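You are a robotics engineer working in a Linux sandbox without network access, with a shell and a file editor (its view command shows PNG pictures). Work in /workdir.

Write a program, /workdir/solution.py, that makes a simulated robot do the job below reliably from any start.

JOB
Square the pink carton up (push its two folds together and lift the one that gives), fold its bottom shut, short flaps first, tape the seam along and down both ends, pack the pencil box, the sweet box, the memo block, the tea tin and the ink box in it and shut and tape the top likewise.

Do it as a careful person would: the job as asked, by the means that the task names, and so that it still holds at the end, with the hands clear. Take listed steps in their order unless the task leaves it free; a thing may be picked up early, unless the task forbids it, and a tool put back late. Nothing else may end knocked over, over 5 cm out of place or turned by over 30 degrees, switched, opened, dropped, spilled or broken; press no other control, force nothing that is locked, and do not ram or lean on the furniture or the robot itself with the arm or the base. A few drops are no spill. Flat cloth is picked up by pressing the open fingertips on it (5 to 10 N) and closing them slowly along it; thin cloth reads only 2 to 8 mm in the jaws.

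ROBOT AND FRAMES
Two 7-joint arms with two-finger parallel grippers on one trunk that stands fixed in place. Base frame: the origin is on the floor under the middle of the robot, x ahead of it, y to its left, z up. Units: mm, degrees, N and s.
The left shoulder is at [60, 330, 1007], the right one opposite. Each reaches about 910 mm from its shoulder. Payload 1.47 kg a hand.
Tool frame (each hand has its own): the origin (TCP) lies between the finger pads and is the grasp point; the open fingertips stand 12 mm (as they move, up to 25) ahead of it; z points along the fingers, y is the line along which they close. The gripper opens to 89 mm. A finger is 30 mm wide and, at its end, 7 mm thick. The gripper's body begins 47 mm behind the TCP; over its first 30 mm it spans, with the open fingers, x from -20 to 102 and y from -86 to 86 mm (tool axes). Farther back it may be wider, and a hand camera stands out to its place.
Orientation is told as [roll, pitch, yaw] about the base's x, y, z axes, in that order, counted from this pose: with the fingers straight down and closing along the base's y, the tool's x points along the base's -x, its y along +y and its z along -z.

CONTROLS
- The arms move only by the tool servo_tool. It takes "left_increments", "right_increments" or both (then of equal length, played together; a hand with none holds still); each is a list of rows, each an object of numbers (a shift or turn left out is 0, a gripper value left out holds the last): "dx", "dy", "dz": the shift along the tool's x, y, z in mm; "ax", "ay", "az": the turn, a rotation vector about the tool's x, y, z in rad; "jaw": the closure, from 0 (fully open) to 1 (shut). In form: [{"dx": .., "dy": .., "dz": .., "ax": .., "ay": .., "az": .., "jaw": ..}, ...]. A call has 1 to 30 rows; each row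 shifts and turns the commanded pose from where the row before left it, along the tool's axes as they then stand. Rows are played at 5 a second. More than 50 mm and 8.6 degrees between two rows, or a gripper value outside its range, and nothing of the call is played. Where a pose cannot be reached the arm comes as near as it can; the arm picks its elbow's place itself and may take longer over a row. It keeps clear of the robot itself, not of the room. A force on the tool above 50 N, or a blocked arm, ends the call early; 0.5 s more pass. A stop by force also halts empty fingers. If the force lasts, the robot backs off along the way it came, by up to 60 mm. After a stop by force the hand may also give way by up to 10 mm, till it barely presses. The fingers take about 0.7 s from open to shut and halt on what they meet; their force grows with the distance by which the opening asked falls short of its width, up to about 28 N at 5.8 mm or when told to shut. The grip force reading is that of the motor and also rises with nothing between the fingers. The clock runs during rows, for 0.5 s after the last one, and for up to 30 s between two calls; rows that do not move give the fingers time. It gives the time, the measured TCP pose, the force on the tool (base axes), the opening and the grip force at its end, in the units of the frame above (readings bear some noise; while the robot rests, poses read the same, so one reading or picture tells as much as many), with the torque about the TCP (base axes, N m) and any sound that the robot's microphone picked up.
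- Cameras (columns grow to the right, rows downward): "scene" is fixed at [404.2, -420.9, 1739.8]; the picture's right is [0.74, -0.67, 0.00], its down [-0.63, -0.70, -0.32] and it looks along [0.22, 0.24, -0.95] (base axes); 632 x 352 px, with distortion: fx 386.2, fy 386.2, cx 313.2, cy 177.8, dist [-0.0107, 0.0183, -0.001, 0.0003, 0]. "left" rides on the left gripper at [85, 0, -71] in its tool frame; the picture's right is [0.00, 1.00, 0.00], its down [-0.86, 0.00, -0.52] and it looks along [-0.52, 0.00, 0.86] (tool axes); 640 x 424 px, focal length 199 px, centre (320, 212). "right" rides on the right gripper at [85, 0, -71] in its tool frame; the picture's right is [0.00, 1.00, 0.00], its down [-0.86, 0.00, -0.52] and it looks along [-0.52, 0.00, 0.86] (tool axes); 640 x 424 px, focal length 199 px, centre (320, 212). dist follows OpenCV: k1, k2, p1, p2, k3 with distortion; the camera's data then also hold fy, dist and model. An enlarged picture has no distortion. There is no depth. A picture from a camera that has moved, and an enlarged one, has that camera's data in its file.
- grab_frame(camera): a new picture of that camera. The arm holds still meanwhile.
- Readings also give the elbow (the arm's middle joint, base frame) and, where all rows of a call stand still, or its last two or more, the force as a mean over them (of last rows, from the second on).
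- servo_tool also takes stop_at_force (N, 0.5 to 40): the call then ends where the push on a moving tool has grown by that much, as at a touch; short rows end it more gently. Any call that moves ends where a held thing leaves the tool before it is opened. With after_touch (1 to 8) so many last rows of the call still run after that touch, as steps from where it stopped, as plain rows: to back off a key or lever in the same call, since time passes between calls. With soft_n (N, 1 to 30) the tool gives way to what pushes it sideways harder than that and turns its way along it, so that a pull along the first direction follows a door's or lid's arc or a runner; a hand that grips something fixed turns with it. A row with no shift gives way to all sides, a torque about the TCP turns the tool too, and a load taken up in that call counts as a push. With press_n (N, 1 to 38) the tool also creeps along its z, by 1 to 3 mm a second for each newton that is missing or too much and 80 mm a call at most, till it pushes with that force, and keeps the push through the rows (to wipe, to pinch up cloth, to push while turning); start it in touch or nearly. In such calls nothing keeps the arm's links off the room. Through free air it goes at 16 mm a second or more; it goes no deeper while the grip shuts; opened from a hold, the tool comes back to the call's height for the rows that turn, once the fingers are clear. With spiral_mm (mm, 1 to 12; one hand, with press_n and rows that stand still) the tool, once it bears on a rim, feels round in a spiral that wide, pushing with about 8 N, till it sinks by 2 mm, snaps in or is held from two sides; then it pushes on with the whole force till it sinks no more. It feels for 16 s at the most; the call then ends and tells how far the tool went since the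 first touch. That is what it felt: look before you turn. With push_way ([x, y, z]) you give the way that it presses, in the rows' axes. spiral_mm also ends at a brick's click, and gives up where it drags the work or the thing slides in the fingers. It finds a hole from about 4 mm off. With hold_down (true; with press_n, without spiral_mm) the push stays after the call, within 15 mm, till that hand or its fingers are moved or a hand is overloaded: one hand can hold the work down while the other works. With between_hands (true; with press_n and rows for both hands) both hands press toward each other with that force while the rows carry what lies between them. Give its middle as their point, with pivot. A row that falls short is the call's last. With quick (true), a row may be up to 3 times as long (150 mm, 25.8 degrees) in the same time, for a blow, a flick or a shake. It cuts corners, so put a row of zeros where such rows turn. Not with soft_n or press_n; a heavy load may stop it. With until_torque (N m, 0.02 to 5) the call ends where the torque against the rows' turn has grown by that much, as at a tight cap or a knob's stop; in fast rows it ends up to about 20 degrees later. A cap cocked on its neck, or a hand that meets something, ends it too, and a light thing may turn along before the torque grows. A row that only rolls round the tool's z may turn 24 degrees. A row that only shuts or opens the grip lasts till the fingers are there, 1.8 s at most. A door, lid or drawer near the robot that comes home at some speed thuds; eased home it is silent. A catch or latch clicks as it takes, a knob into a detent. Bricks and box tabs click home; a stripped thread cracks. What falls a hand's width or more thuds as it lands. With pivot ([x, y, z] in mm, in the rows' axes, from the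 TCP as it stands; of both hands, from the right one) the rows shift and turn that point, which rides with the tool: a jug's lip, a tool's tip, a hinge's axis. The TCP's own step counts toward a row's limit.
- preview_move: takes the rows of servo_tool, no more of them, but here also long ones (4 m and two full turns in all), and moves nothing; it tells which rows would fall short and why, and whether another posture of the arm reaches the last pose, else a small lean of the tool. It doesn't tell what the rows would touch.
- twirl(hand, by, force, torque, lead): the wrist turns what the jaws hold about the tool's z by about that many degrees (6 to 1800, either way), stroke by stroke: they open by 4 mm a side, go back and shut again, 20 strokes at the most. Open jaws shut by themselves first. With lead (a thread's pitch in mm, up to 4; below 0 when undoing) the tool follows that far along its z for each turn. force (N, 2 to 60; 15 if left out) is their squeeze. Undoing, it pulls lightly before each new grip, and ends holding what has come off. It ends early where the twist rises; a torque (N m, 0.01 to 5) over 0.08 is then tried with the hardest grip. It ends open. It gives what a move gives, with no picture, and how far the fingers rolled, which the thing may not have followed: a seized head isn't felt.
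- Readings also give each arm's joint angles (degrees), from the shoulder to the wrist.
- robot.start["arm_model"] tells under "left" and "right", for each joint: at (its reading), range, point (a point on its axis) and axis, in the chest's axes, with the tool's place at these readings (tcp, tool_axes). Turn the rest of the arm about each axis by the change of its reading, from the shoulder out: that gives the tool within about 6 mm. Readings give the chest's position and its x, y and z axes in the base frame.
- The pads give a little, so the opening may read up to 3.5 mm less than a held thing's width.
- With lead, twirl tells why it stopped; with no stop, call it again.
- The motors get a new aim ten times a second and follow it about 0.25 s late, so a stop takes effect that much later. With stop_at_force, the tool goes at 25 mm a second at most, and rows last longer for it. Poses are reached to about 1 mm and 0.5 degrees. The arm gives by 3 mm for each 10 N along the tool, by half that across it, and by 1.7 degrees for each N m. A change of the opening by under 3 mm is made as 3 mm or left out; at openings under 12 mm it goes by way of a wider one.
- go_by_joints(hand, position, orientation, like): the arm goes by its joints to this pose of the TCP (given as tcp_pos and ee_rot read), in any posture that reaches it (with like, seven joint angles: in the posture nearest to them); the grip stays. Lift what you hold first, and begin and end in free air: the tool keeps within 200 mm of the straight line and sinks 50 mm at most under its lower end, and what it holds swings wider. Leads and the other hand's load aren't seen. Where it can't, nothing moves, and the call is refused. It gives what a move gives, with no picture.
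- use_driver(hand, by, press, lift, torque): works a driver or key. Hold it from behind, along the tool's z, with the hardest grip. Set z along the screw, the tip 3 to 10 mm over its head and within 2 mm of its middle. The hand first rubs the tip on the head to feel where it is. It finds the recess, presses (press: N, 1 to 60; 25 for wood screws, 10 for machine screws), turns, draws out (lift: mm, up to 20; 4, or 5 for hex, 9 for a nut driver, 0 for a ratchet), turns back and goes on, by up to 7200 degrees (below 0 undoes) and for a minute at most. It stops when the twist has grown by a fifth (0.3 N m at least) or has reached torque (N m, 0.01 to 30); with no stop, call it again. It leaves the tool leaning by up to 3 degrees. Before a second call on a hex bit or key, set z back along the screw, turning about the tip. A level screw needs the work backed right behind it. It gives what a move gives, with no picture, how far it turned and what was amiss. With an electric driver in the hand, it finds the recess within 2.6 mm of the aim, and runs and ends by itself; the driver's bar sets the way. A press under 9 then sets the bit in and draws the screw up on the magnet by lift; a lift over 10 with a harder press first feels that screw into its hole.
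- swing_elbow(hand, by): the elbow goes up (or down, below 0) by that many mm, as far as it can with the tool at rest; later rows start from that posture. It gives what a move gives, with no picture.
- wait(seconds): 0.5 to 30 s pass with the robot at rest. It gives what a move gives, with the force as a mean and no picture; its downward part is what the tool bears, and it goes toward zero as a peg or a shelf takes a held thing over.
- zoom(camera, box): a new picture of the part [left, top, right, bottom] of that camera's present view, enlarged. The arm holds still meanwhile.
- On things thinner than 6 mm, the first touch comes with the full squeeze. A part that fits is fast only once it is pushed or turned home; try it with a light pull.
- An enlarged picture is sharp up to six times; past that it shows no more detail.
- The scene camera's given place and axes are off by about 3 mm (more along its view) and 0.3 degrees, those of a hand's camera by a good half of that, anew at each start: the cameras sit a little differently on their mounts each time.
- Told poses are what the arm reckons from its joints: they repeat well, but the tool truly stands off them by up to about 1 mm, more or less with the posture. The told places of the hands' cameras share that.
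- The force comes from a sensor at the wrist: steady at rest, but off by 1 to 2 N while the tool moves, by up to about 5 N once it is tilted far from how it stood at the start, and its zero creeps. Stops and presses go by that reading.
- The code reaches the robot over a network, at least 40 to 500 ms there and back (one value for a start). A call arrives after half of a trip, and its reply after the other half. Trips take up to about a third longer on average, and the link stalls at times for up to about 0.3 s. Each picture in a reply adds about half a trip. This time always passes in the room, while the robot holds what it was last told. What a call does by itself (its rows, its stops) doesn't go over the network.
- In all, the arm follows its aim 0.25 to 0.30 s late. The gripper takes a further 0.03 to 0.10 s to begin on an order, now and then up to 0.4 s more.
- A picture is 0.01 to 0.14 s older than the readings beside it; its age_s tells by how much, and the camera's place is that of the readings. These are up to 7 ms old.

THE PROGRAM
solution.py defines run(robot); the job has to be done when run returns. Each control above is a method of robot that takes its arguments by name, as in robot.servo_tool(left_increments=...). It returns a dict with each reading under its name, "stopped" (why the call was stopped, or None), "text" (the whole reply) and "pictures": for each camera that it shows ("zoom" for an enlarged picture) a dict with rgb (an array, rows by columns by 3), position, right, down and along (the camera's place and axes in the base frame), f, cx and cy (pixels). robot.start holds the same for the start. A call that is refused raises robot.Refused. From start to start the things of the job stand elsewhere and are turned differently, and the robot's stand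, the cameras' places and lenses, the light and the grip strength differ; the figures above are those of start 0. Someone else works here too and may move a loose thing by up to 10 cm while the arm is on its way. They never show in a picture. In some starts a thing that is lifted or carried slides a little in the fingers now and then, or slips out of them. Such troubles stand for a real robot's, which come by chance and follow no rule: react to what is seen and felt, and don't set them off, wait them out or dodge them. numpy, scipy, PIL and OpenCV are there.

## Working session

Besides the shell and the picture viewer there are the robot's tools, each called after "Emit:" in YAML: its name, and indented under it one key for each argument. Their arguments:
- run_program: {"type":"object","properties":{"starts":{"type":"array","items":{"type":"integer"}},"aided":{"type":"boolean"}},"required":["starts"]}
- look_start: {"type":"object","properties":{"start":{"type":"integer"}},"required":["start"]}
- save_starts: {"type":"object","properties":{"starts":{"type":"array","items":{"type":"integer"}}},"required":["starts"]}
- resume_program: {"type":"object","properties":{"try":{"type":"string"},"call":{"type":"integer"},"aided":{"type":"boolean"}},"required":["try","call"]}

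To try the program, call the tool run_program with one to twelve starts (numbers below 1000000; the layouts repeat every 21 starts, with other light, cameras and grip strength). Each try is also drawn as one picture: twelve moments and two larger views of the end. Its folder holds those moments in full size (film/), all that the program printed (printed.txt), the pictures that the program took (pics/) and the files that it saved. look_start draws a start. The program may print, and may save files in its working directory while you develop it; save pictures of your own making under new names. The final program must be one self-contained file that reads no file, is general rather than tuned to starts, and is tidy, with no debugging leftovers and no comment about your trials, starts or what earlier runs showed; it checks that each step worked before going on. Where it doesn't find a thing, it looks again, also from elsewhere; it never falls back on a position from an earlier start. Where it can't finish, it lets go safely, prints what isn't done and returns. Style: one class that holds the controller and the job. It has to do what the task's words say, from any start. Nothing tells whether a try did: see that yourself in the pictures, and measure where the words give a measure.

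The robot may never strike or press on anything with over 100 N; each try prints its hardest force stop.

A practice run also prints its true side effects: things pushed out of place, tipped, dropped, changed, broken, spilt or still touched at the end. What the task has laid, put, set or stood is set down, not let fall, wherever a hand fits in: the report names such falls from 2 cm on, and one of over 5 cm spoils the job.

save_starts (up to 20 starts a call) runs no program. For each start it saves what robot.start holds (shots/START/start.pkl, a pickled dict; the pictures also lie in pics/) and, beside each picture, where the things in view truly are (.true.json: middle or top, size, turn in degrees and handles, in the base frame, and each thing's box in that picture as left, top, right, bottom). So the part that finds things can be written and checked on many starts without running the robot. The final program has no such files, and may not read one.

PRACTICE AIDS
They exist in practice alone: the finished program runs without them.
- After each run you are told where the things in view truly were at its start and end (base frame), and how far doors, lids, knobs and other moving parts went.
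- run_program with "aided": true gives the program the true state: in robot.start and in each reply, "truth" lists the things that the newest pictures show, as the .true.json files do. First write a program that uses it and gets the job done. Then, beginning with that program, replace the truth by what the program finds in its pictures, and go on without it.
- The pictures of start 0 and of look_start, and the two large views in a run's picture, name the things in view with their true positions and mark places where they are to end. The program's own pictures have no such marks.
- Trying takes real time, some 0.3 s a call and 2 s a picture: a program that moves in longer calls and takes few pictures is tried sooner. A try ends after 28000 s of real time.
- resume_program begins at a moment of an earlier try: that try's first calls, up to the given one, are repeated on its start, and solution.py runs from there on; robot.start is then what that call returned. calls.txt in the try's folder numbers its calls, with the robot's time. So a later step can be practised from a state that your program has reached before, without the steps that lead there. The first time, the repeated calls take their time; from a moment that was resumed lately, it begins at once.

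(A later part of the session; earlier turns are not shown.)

View /workdir/runs/070_start1019/film.png

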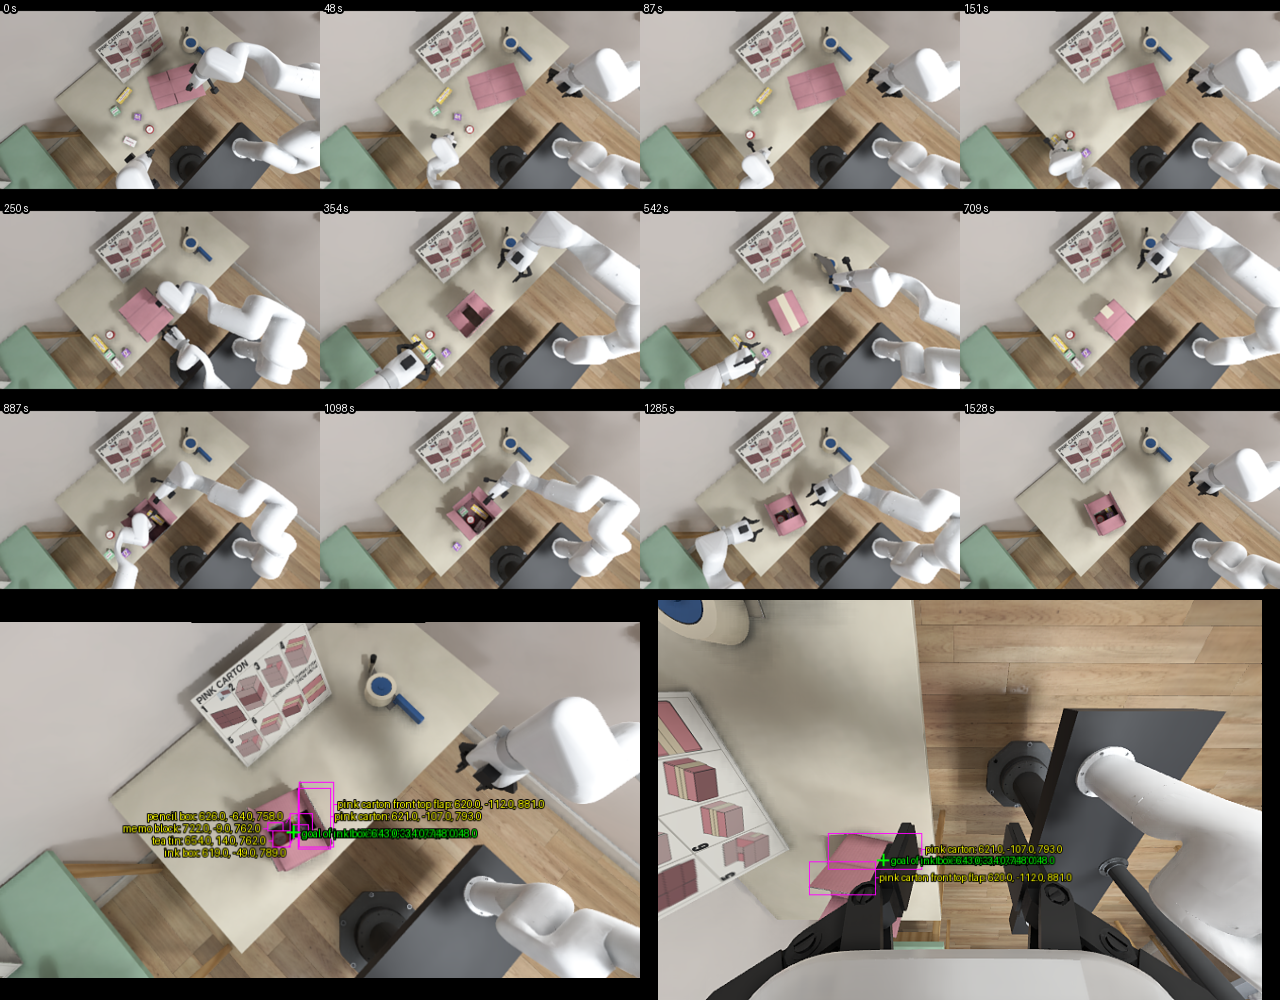

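```bash
cd /workdir && ls && sed -n 363,465p src/job.py
```

```text
__pycache__
dev
g0.png
g1.png
m.png
m1.png
m12.png
m13.png
m16.png
m2.png
m3.png
pics
runs
shots
solution.py
src
start0
    # ------------------------------------------------------------------- flaps

    def sides(self):
        """The way from the carton to the left hand: the normal of its walls that is nearest y."""
        return heading(90 + wrap(self.yaw, 90))

    def stands_at(self, spot, yaw):
        return np.linalg.norm(self.centre - spot) < 25 and abs(self.yaw - yaw) < 7

    def flap_pose(self, hand, half, hinge, angle, lean, gap=0.0, radius=52.0, face=1):
        """Fingertips on the outer (1) or inner (-1) face of the flap on that hand's side."""
        out = SIDE[hand] * self.sides()
        axes = leaning(-out, lean, out)
        board, normal = Z * cos(angle) - out * sin(angle), out * cos(angle) + Z * sin(angle)
        clear = 1.5 + gap + 16 * abs(axes[:, 0] @ normal)
        point = self.centre + half * out + hinge * Z + radius * board + face * clear * normal
        return tip_at(point, axes)

    def pinch_pose(self, level, centre, yaw):
        """The right fingers on both faces of the long flap on the near or right side."""
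        out = heading(yaw - 90)
        board = Z * cos(self.flaps[3]) - out * sin(self.flaps[3])
        point = centre + HALF_WIDE * out + (level + LONG_HINGE) * Z + 54 * board
        return point, tool_axes(-board, np.cross(Z, out))

    def take_flap(self, pose, after=()):
        entry = raised(drawn_back(pose, 60), 40)
        self.prepare("right", [entry, pose, *after])
        self.move(right=[entry + (50,), drawn_back(pose, 60)], step=45)
        self.close_in(right=pose)
        self.require(1.5 < self.jaws("right", 0) < 8, "the flap was missed")

    def leave_flap(self):
        self.jaws("right", 44)
        clear = drawn_back(self.aim["right"], 60)
        self.move(right=[clear, raised(clear, 40)], step=25)

    def swing_to(self, spot, yaw, level):
        """Slide the carton round by a long flap, unless it stands right already."""
        if self.stands_at(spot, yaw):
            return
        arc = [self.pinch_pose(level, self.centre + (spot - self.centre) * share,
                               self.yaw + (yaw - self.yaw) * share) for share in np.linspace(0, 1, 12)]
        self.go_to_rest(["left"])
        self.take_flap(arc[0], arc + [raised(drawn_back(arc[-1], 60), 40)])
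        self.move(right=arc, step=12, turn=5)
        self.leave_flap()
        self.centre, self.yaw = spot, yaw
        self.look_again()
        self.require(self.stands_at(spot, yaw), "the carton did not follow the hand")

    def fold_short_flaps(self, level, splay):
        """Card keeps three fifths of a bend, so the flaps are bent far into the carton."""
        def pose(hand, angle, gap=0, radius=52):
            return self.flap_pose(hand, HALF_LONG, level + SHORT_HINGE, angle,
                                  np.interp(angle, (100, 150), (25, 10)), gap, radius)

        bend = 157 if level == ON_FLAPS else 152
        self.swing_to(BOX_SPOT, -90.0, level)
        self.move(**{hand: pose(hand, 0, 50, 120) + (18,) for hand in SIDE})
        self.close_in(**{hand: pose(hand, 0, 20) for hand in SIDE})
        self.move(**{hand: [pose(hand, angle) for angle in np.linspace(0, bend, 17)]
                     for hand in SIDE}, step=10)
        self.wait(7)
        self.move(**{hand: [pose(hand, angle) for angle in range(140, 59, -20)]
                     + [pose(hand, 50, 70)] for hand in SIDE}, step=18)
        self.require(self.look_at_box(level, 90, -splay)[::2].min() > 45, "a short flap stands up")

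    def fold_long_flaps(self, level, splay):
        """These cannot be bent past shut, so they spring back part of the way till they are taped."""
        def pose(hand, angle, gap=0, radius=50):
            # A flap that leans out is met at its edge, and by the fingers' side.
            radius += np.interp(angle, (-50, -30), (12, 0))
            return self.flap_pose(hand, HALF_WIDE, level + LONG_HINGE, angle,
                                  np.interp(angle, (-30, 0), (45, 30)), gap, radius)

        self.swing_to(SEAM_SPOT, SEAM_YAW, level)
        self.move(**{hand: raised(pose(hand, -splay, 25), 70) + (44,) for hand in SIDE})
        self.close_in(**{hand: pose(hand, -splay, 25) for hand in SIDE})
        self.move(**{hand: [pose(hand, angle) for angle in np.linspace(-splay, 90, 14)]
                     + [pose(hand, 90, -8)] for hand in SIDE}, step=8)
        self.wait(4)
        self.move(**{hand: [pose(hand, angle) for angle in (80, 65, 50, 35)] + [pose(hand, 35, 50)]
                     for hand in SIDE}, step=12)
        self.require(self.look_at_box(level, 90, 53)[1::2].min() > 40, "a long flap stands up")

    def splay_long_flaps(self):
        """Bend the long top flaps outward, to make room for the hand."""
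        def pose(hand, angle, gap=0, radius=55):
            return self.flap_pose(hand, HALF_WIDE, ON_BOTTOM + LONG_HINGE, angle, 20, gap, radius, -1)

        self.swing_to(PACKING_SPOT, 0.0, ON_BOTTOM)
        self.move(**{hand: [pose(hand, 0, -20, 130) + (44,), pose(hand, 0, 12, 100)] for hand in SIDE})
        self.close_in(**{hand: pose(hand, 0, 12) for hand in SIDE})
        self.move(**{hand: [pose(hand, angle) for angle in np.linspace(0, -SPLAY / 0.6, 10)]
                     for hand in SIDE}, step=10)
        self.wait(6)
        self.move(**{hand: [pose(hand, angle) for angle in (-65, -50, -35)] + [pose(hand, -35, 0, 130)]
                     for hand in SIDE}, step=15)
        self.require(self.look_at_box(ON_BOTTOM, 0, -SPLAY)[1::2].max() < -28, "a long flap stands up")

    # ------------------------------------------------------------------ taping
```

```bash
cd /workdir && cat dev/fin.py dev/mont.py dev/rp.py dev/r1.py dev/b.sh; python3 dev/fin.py 070
```

```text
# fin.py RUN [first count]: per start, the close views of the bottom tape, the packed goods and the top tape
import sys,glob,json,cv2,numpy as np
rows=[]; ds=sorted(glob.glob(f'/workdir/runs/{sys.argv[1]}_start*'))
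if len(sys.argv)>2: ds=ds[int(sys.argv[2]):][:int(sys.argv[3])]
for d in ds:
    if 'Not done' in open(d+'/printed.txt').read(): continue
    fs=sorted(glob.glob(d+'/pics/*_zoom.json'),key=lambda f:int(f.split('/')[-1].split('_')[0])); J=[json.load(open(f)) for f in fs]
    near=J[-1]; k=[i for i,j in enumerate(J) if np.dot(j['along'],near['along'])>.99 and abs(j['position'][2]-near['position'][2]-73.5)<6 and np.linalg.norm(np.subtract(j['position'],near['position'])[:2])<60]
    pick=([k[-1]-2,k[-1]-1,k[-1]] if k else [0,0,0])+[-3,-2,-1]; ims=[]
    for i in pick:
        im=cv2.imread(fs[i][:-5]+'.png'); h,w=im.shape[:2]; s=min(230/w,150/h); im=cv2.resize(im,None,fx=s,fy=s,interpolation=cv2.INTER_AREA)
        ims.append(cv2.copyMakeBorder(im,0,152-im.shape[0],0,232-im.shape[1],0))
    im=cv2.imread(sorted(glob.glob(d+'/film/*.png'))[-1]); ims.append(cv2.resize(im,(273,152),interpolation=cv2.INTER_AREA))
    r=np.hstack(ims); cv2.putText(r,d.split('start')[1],(3,14),0,.5,(0,0,0),3); cv2.putText(r,d.split('start')[1],(3,14),0,.5,(0,255,255),1); rows.append(r)
cv2.imwrite('/workdir/m.png',np.vstack(rows))
import sys,cv2,numpy as np,glob,os
# mont.py rundir cols name...
d=sorted(glob.glob('/workdir/runs/*'))[-1] if sys.argv[1]=='last' else glob.glob('/workdir/runs/'+sys.argv[1]+'*')[0]
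cols=int(sys.argv[2]);names=sys.argv[3:]
fs=[]
for n in names:
    fs+=sorted(glob.glob(f'{d}/{n}.png'))
ims=[]
for f in fs:
    im=cv2.imread(f);h,w=im.shape[:2];k=min(640/w,424/h);im=cv2.resize(im,(int(w*k),int(h*k)),interpolation=cv2.INTER_AREA)
    cv2.putText(im,os.path.basename(f)[:-4],(5,18),0,.6,(0,0,0),3);cv2.putText(im,os.path.basename(f)[:-4],(5,18),0,.6,(0,255,255),1);ims.append(im)
if not ims: cv2.imwrite("/workdir/m.png",np.zeros((8,8,3),np.uint8));sys.exit()
H=max(i.shape[0] for i in ims)
ims=[cv2.copyMakeBorder(i,0,H-i.shape[0],0,640-i.shape[1],0) for i in ims]
while len(ims)%cols: ims.append(np.zeros_like(ims[0]))
g=np.vstack([np.hstack(ims[i:i+cols]) for i in range(0,len(ims),cols)])
k=min(1,float(os.environ.get('W',1500))/g.shape[1]);g=cv2.resize(g,None,fx=k,fy=k,interpolation=cv2.INTER_AREA)
cv2.imwrite('/workdir/m.png',g);print(d,len(fs))
"""Offline replay helpers for runs of the final build."""
import sys, json, cv2, numpy as np, types
src = "".join(open(f"/workdir/src/{n}.py").read() for n in ("head", "ctl", "see", "job"))
M = types.ModuleType("M"); exec(src, M.__dict__); globals().update({k: v for k, v in M.__dict__.items() if not k.startswith("__")})
def load(run, n):
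    base = f"/workdir/runs/{run}/pics/{n:03d}_zoom"; d = json.load(open(base + ".json"))
    p = {k: np.array(d[k], float) if isinstance(d[k], list) else d[k] for k in ("position", "right", "down", "along", "f", "cx", "cy")}
    p["rgb"] = cv2.imread(base + ".png")[..., ::-1].copy(); return p
class Replay(CartonPacker):
    def __init__(s, run, edge=400):
        s.run = run; s.table_edge = edge; s.goods, s.size, s.packed = {}, dict(GOODS), []
        import glob
        s.numbers = sorted(int(f.split("/")[-1].split("_")[0]) for f in glob.glob(f"/workdir/runs/{run}/pics/*_zoom.png"))
        cal = s.numbers[1:9]
        s.mount = {"scene": np.zeros(6), "left": s.mount_error([load(run, n) for n in cal[::2]]), "right": s.mount_error([load(run, n) for n in cal[1::2]])}
        s.queue = []
    def view(s, camera, points, margin=40):
        return s.tint(s.mounted(load(s.run, s.queue.pop(0)), s.mount[camera]))
    def watch(s, way=None): pass
def draw(s, sights, panels, out="/workdir/m.png"):
    ims = []
    for p, mask, _ in sights:
        im = p["rgb"][..., ::-1].copy()
        cv2.drawContours(im, cv2.findContours(mask, cv2.RETR_LIST, cv2.CHAIN_APPROX_NONE)[0], -1, (0, 255, 0), 1)
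        cv2.drawContours(im, cv2.findContours(s.filled(p, project(p, panels)), cv2.RETR_LIST, cv2.CHAIN_APPROX_NONE)[0], -1, (255, 0, 0), 1)
        ims.append(cv2.copyMakeBorder(im, 0, 424 - im.shape[0], 0, 640 - im.shape[1], 0))
    cv2.imwrite(out, np.hstack(ims))
from rp import *
s = Replay("069_start1003"); print({k: np.round(v, 2) for k, v in s.mount.items()})
fit = s.fit
def spy(sights, panels, guess, slack):
    v, a = fit(sights, panels, guess, slack); print(np.round(guess), np.round(v, 1), round(a, 2)); s.last = sights, panels(v)
    if not hasattr(s, "first"): s.first = s.last
    return v, a
s.fit = spy
s.centre, s.yaw, s.angle = vec(630, -40, TABLE), -90, 31
s.queue = [188, 189, 190, 191, 192, 193]
try: s.look_at_tube(90)
except Exception as e: print(e)
draw(s, *s.first)
#!/bin/bash
# b.sh 'CFG dict'  -> development build;  b.sh final -> final build
cd /workdir
if [ "$1" = final ]; then cat src/head.py src/ctl.py src/see.py src/job.py src/tail.py > solution.py
else { cat src/head.py src/ctl.py src/see.py src/job.py; cat dev/model.py dev/over.py; [ -n "$2" ] && cat dev/$2; echo "CFG = dict($1)"; } > solution.py; fi
python3 -m py_compile solution.py
```

View /workdir/m.png

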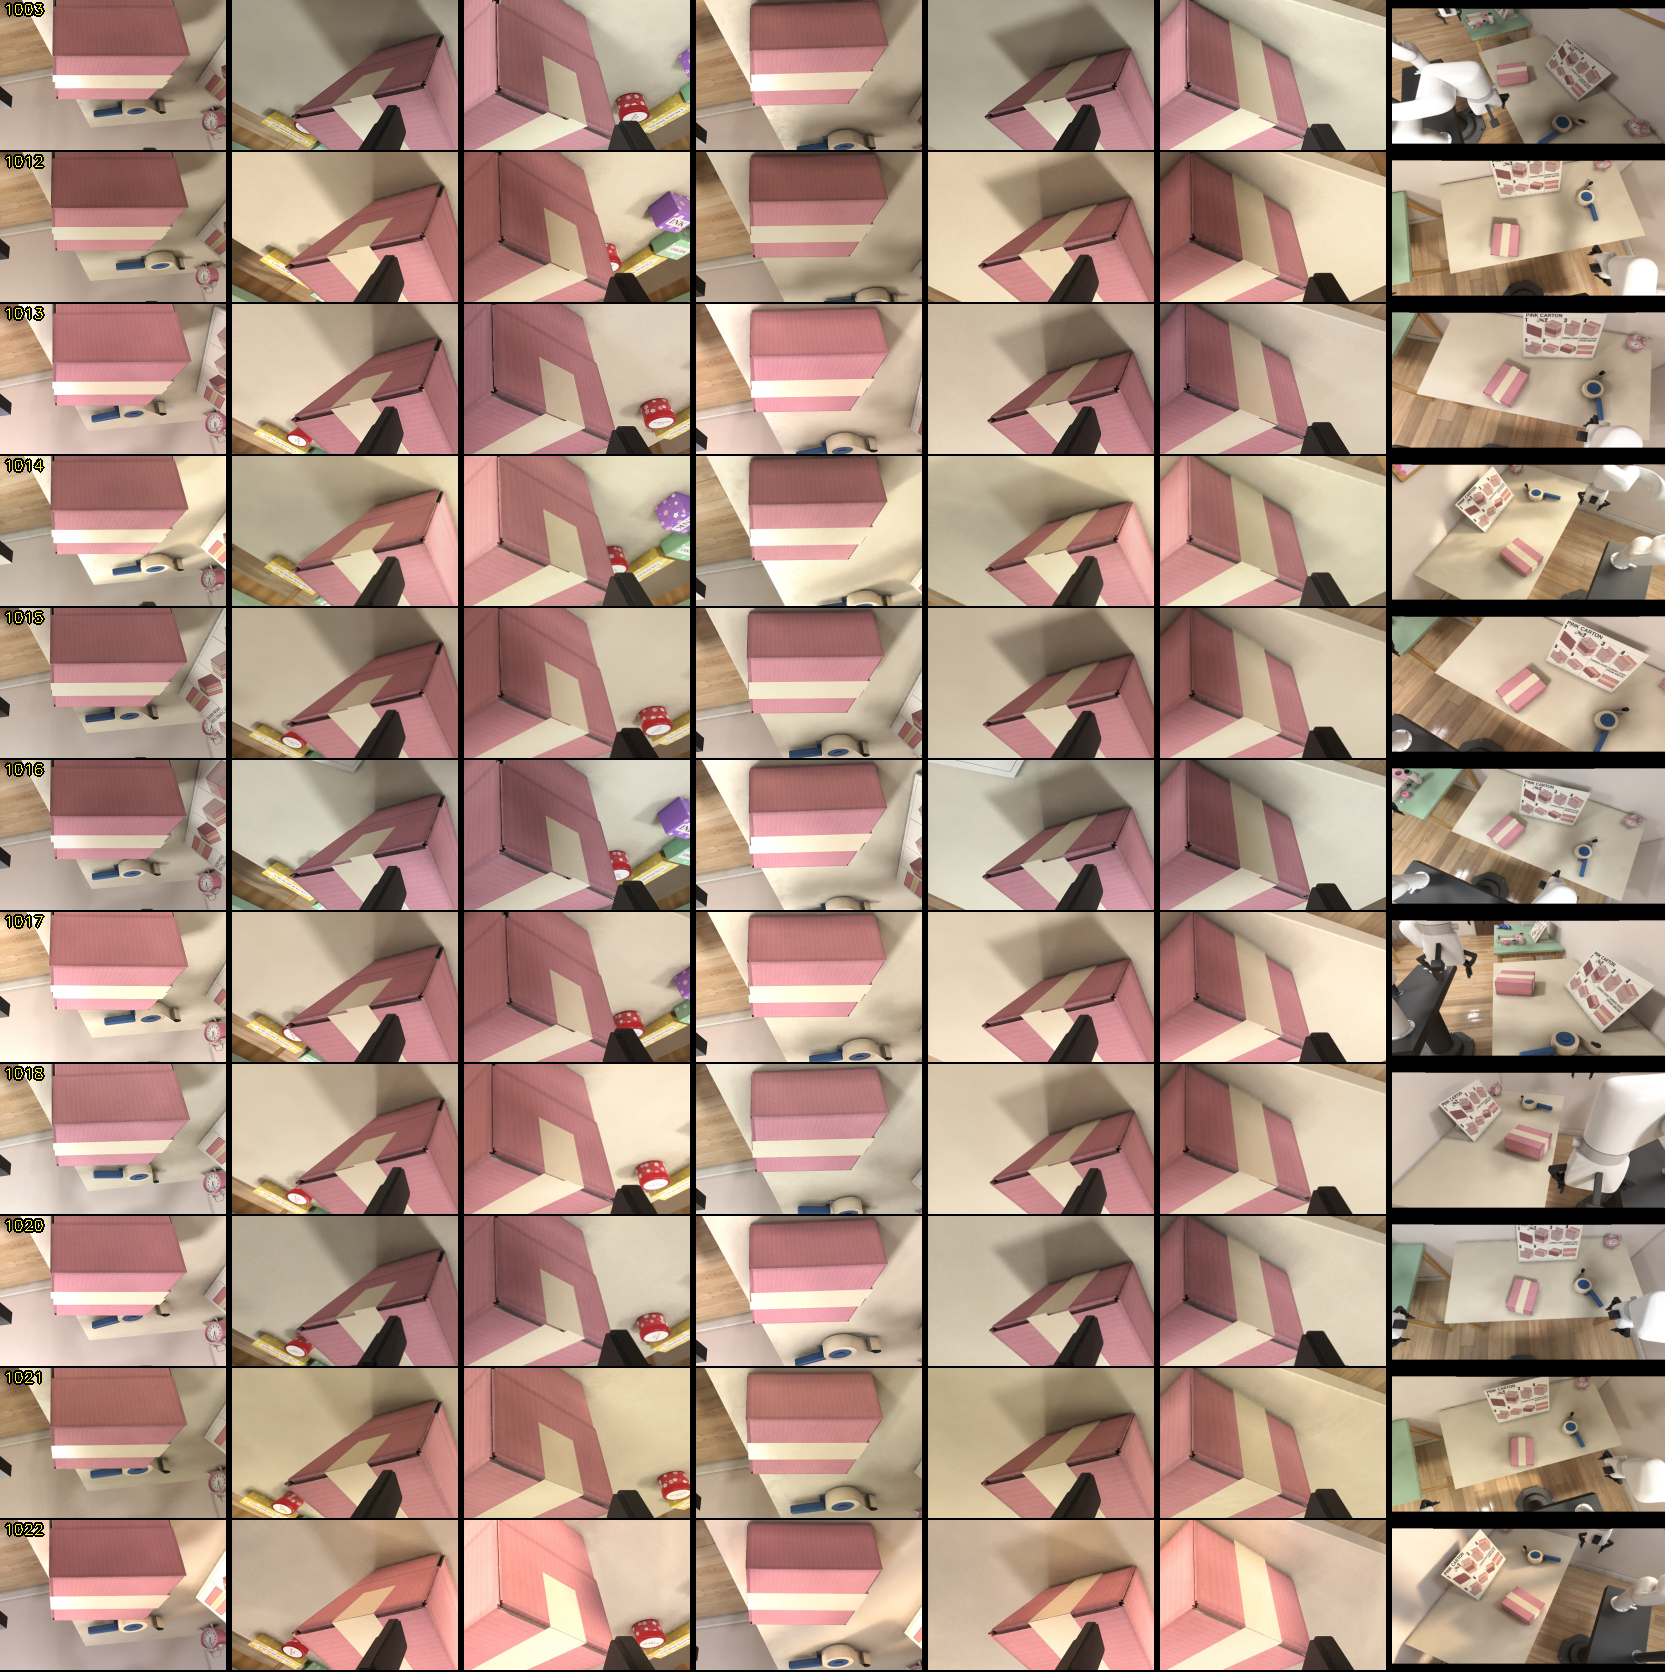

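```bash
cd /workdir && cat runs/070_start1019/printed.txt | head -30; python3 dev/mont.py 070_start1019 3 'pics/606_zoom' 'pics/607_zoom' 'pics/608_zoom' 'pics/620_zoom' 'pics/621_zoom' 'pics/622_zoom' 'pics/638_zoom' 'pics/639_zoom' 'pics/640_zoom' 'pics/657_zoom' 'pics/658_zoom' 'pics/659_zoom'; tail -150 runs/070_start1019/calls.txt | cut -c1-150 | head -100
```

```text
Attempt 1 to tape the bottom failed: a held thing slipped out
Attempt 1 to pack the ink box failed: the ink box was missed
Attempt 2 to pack the ink box failed: the ink box is not seen
Attempt 1 to fold the top's long flaps failed: the hand met something on its way
Attempt 2 to fold the top's long flaps failed: the hand met something on its way
Attempt 3 to fold the top's long flaps failed: the flap was missed
Attempt 4 to fold the top's long flaps failed: the hand met something on its way
Attempt 5 to fold the top's long flaps failed: the hand met something on its way
Attempt 6 to fold the top's long flaps failed: the flap was missed
Attempt 7 to fold the top's long flaps failed: the hand met something on its way
Not done: fold the top's long flaps; tape the top
/workdir/runs/070_start1019 12
558 1241.3 s servo_tool
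559 1243.0 s servo_tool
560 1247.2 s servo_tool
561 1247.3 s zoom
562 1247.6 s zoom
563 1247.9 s zoom
564 1250.9 s servo_tool
565 1255.2 s servo_tool
566 1255.4 s zoom
567 1260.8 s servo_tool
568 1262.0 s servo_tool
569 1263.3 s servo_tool
570 1264.8 s servo_tool
571 1267.1 s servo_tool
572 1268.3 s servo_tool
573 1269.6 s servo_tool
574 1271.1 s servo_tool
575 1273.6 s servo_tool
576 1275.4 s go_by_joints
577 1278.6 s go_by_joints
578 1281.5 s servo_tool
579 1281.7 s zoom
580 1282.0 s zoom
581 1282.2 s zoom
582 1284.6 s servo_tool
583 1288.1 s servo_tool
584 1288.3 s zoom
585 1293.6 s servo_tool
586 1294.7 s servo_tool
587 1296.8 s servo_tool
588 1298.5 s servo_tool
589 1300.8 s servo_tool
590 1301.9 s servo_tool
591 1303.3 s servo_tool
592 1304.8 s servo_tool
593 1307.5 s servo_tool
594 1309.2 s go_by_joints
595 1310.8 s go_by_joints
596 1313.1 s servo_tool
597 1313.2 s zoom
598 1313.5 s zoom
599 1313.8 s zoom
600 1317.1 s go_by_joints
601 1320.6 s servo_tool
602 1323.7 s servo_tool
603 1323.9 s zoom
604 1325.3 s servo_tool
605 1327.1 s servo_tool
606 1328.4 s servo_tool
607 1329.7 s servo_tool
608 1333.4 s servo_tool
609 1334.6 s servo_tool
610 1335.9 s servo_tool
611 1337.8 s servo_tool
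612 1340.3 s servo_tool
613 1342.6 s go_by_joints
614 1345.5 s go_by_joints
615 1348.5 s servo_tool
616 1348.6 s zoom
617 1348.9 s zoom
618 1349.2 s zoom
619 1351.8 s go_by_joints
620 1356.3 s servo_tool
621 1359.4 s servo_tool
622 1359.6 s zoom
623 1361.8 s servo_tool
624 1365.1 s servo_tool
625 1366.4 s servo_tool
626 1368.1 s servo_tool
627 1372.6 s servo_tool
628 1372.7 s zoom
629 1373.0 s zoom
630 1373.3 s zoom
631 1376.4 s servo_tool
632 1379.9 s servo_tool
633 1380.1 s zoom
634 1385.4 s servo_tool
635 1386.5 s servo_tool
636 1388.7 s servo_tool
637 1390.2 s servo_tool
638 1392.5 s servo_tool
639 1393.6 s servo_tool
640 1395.0 s servo_tool
641 1396.5 s servo_tool
642 1399.2 s servo_tool
643 1400.8 s go_by_joints
644 1402.6 s go_by_joints
645 1405.5 s servo_tool
646 1405.7 s zoom
647 1406.0 s zoom
648 1406.3 s zoom
649 1408.7 s servo_tool
650 1412.2 s servo_tool
651 1417.5 s servo_tool
652 1418.6 s servo_tool
653 1419.9 s servo_tool
654 1422.2 s servo_tool
655 1424.6 s servo_tool
656 1425.7 s servo_tool
657 1427.0 s servo_tool
```

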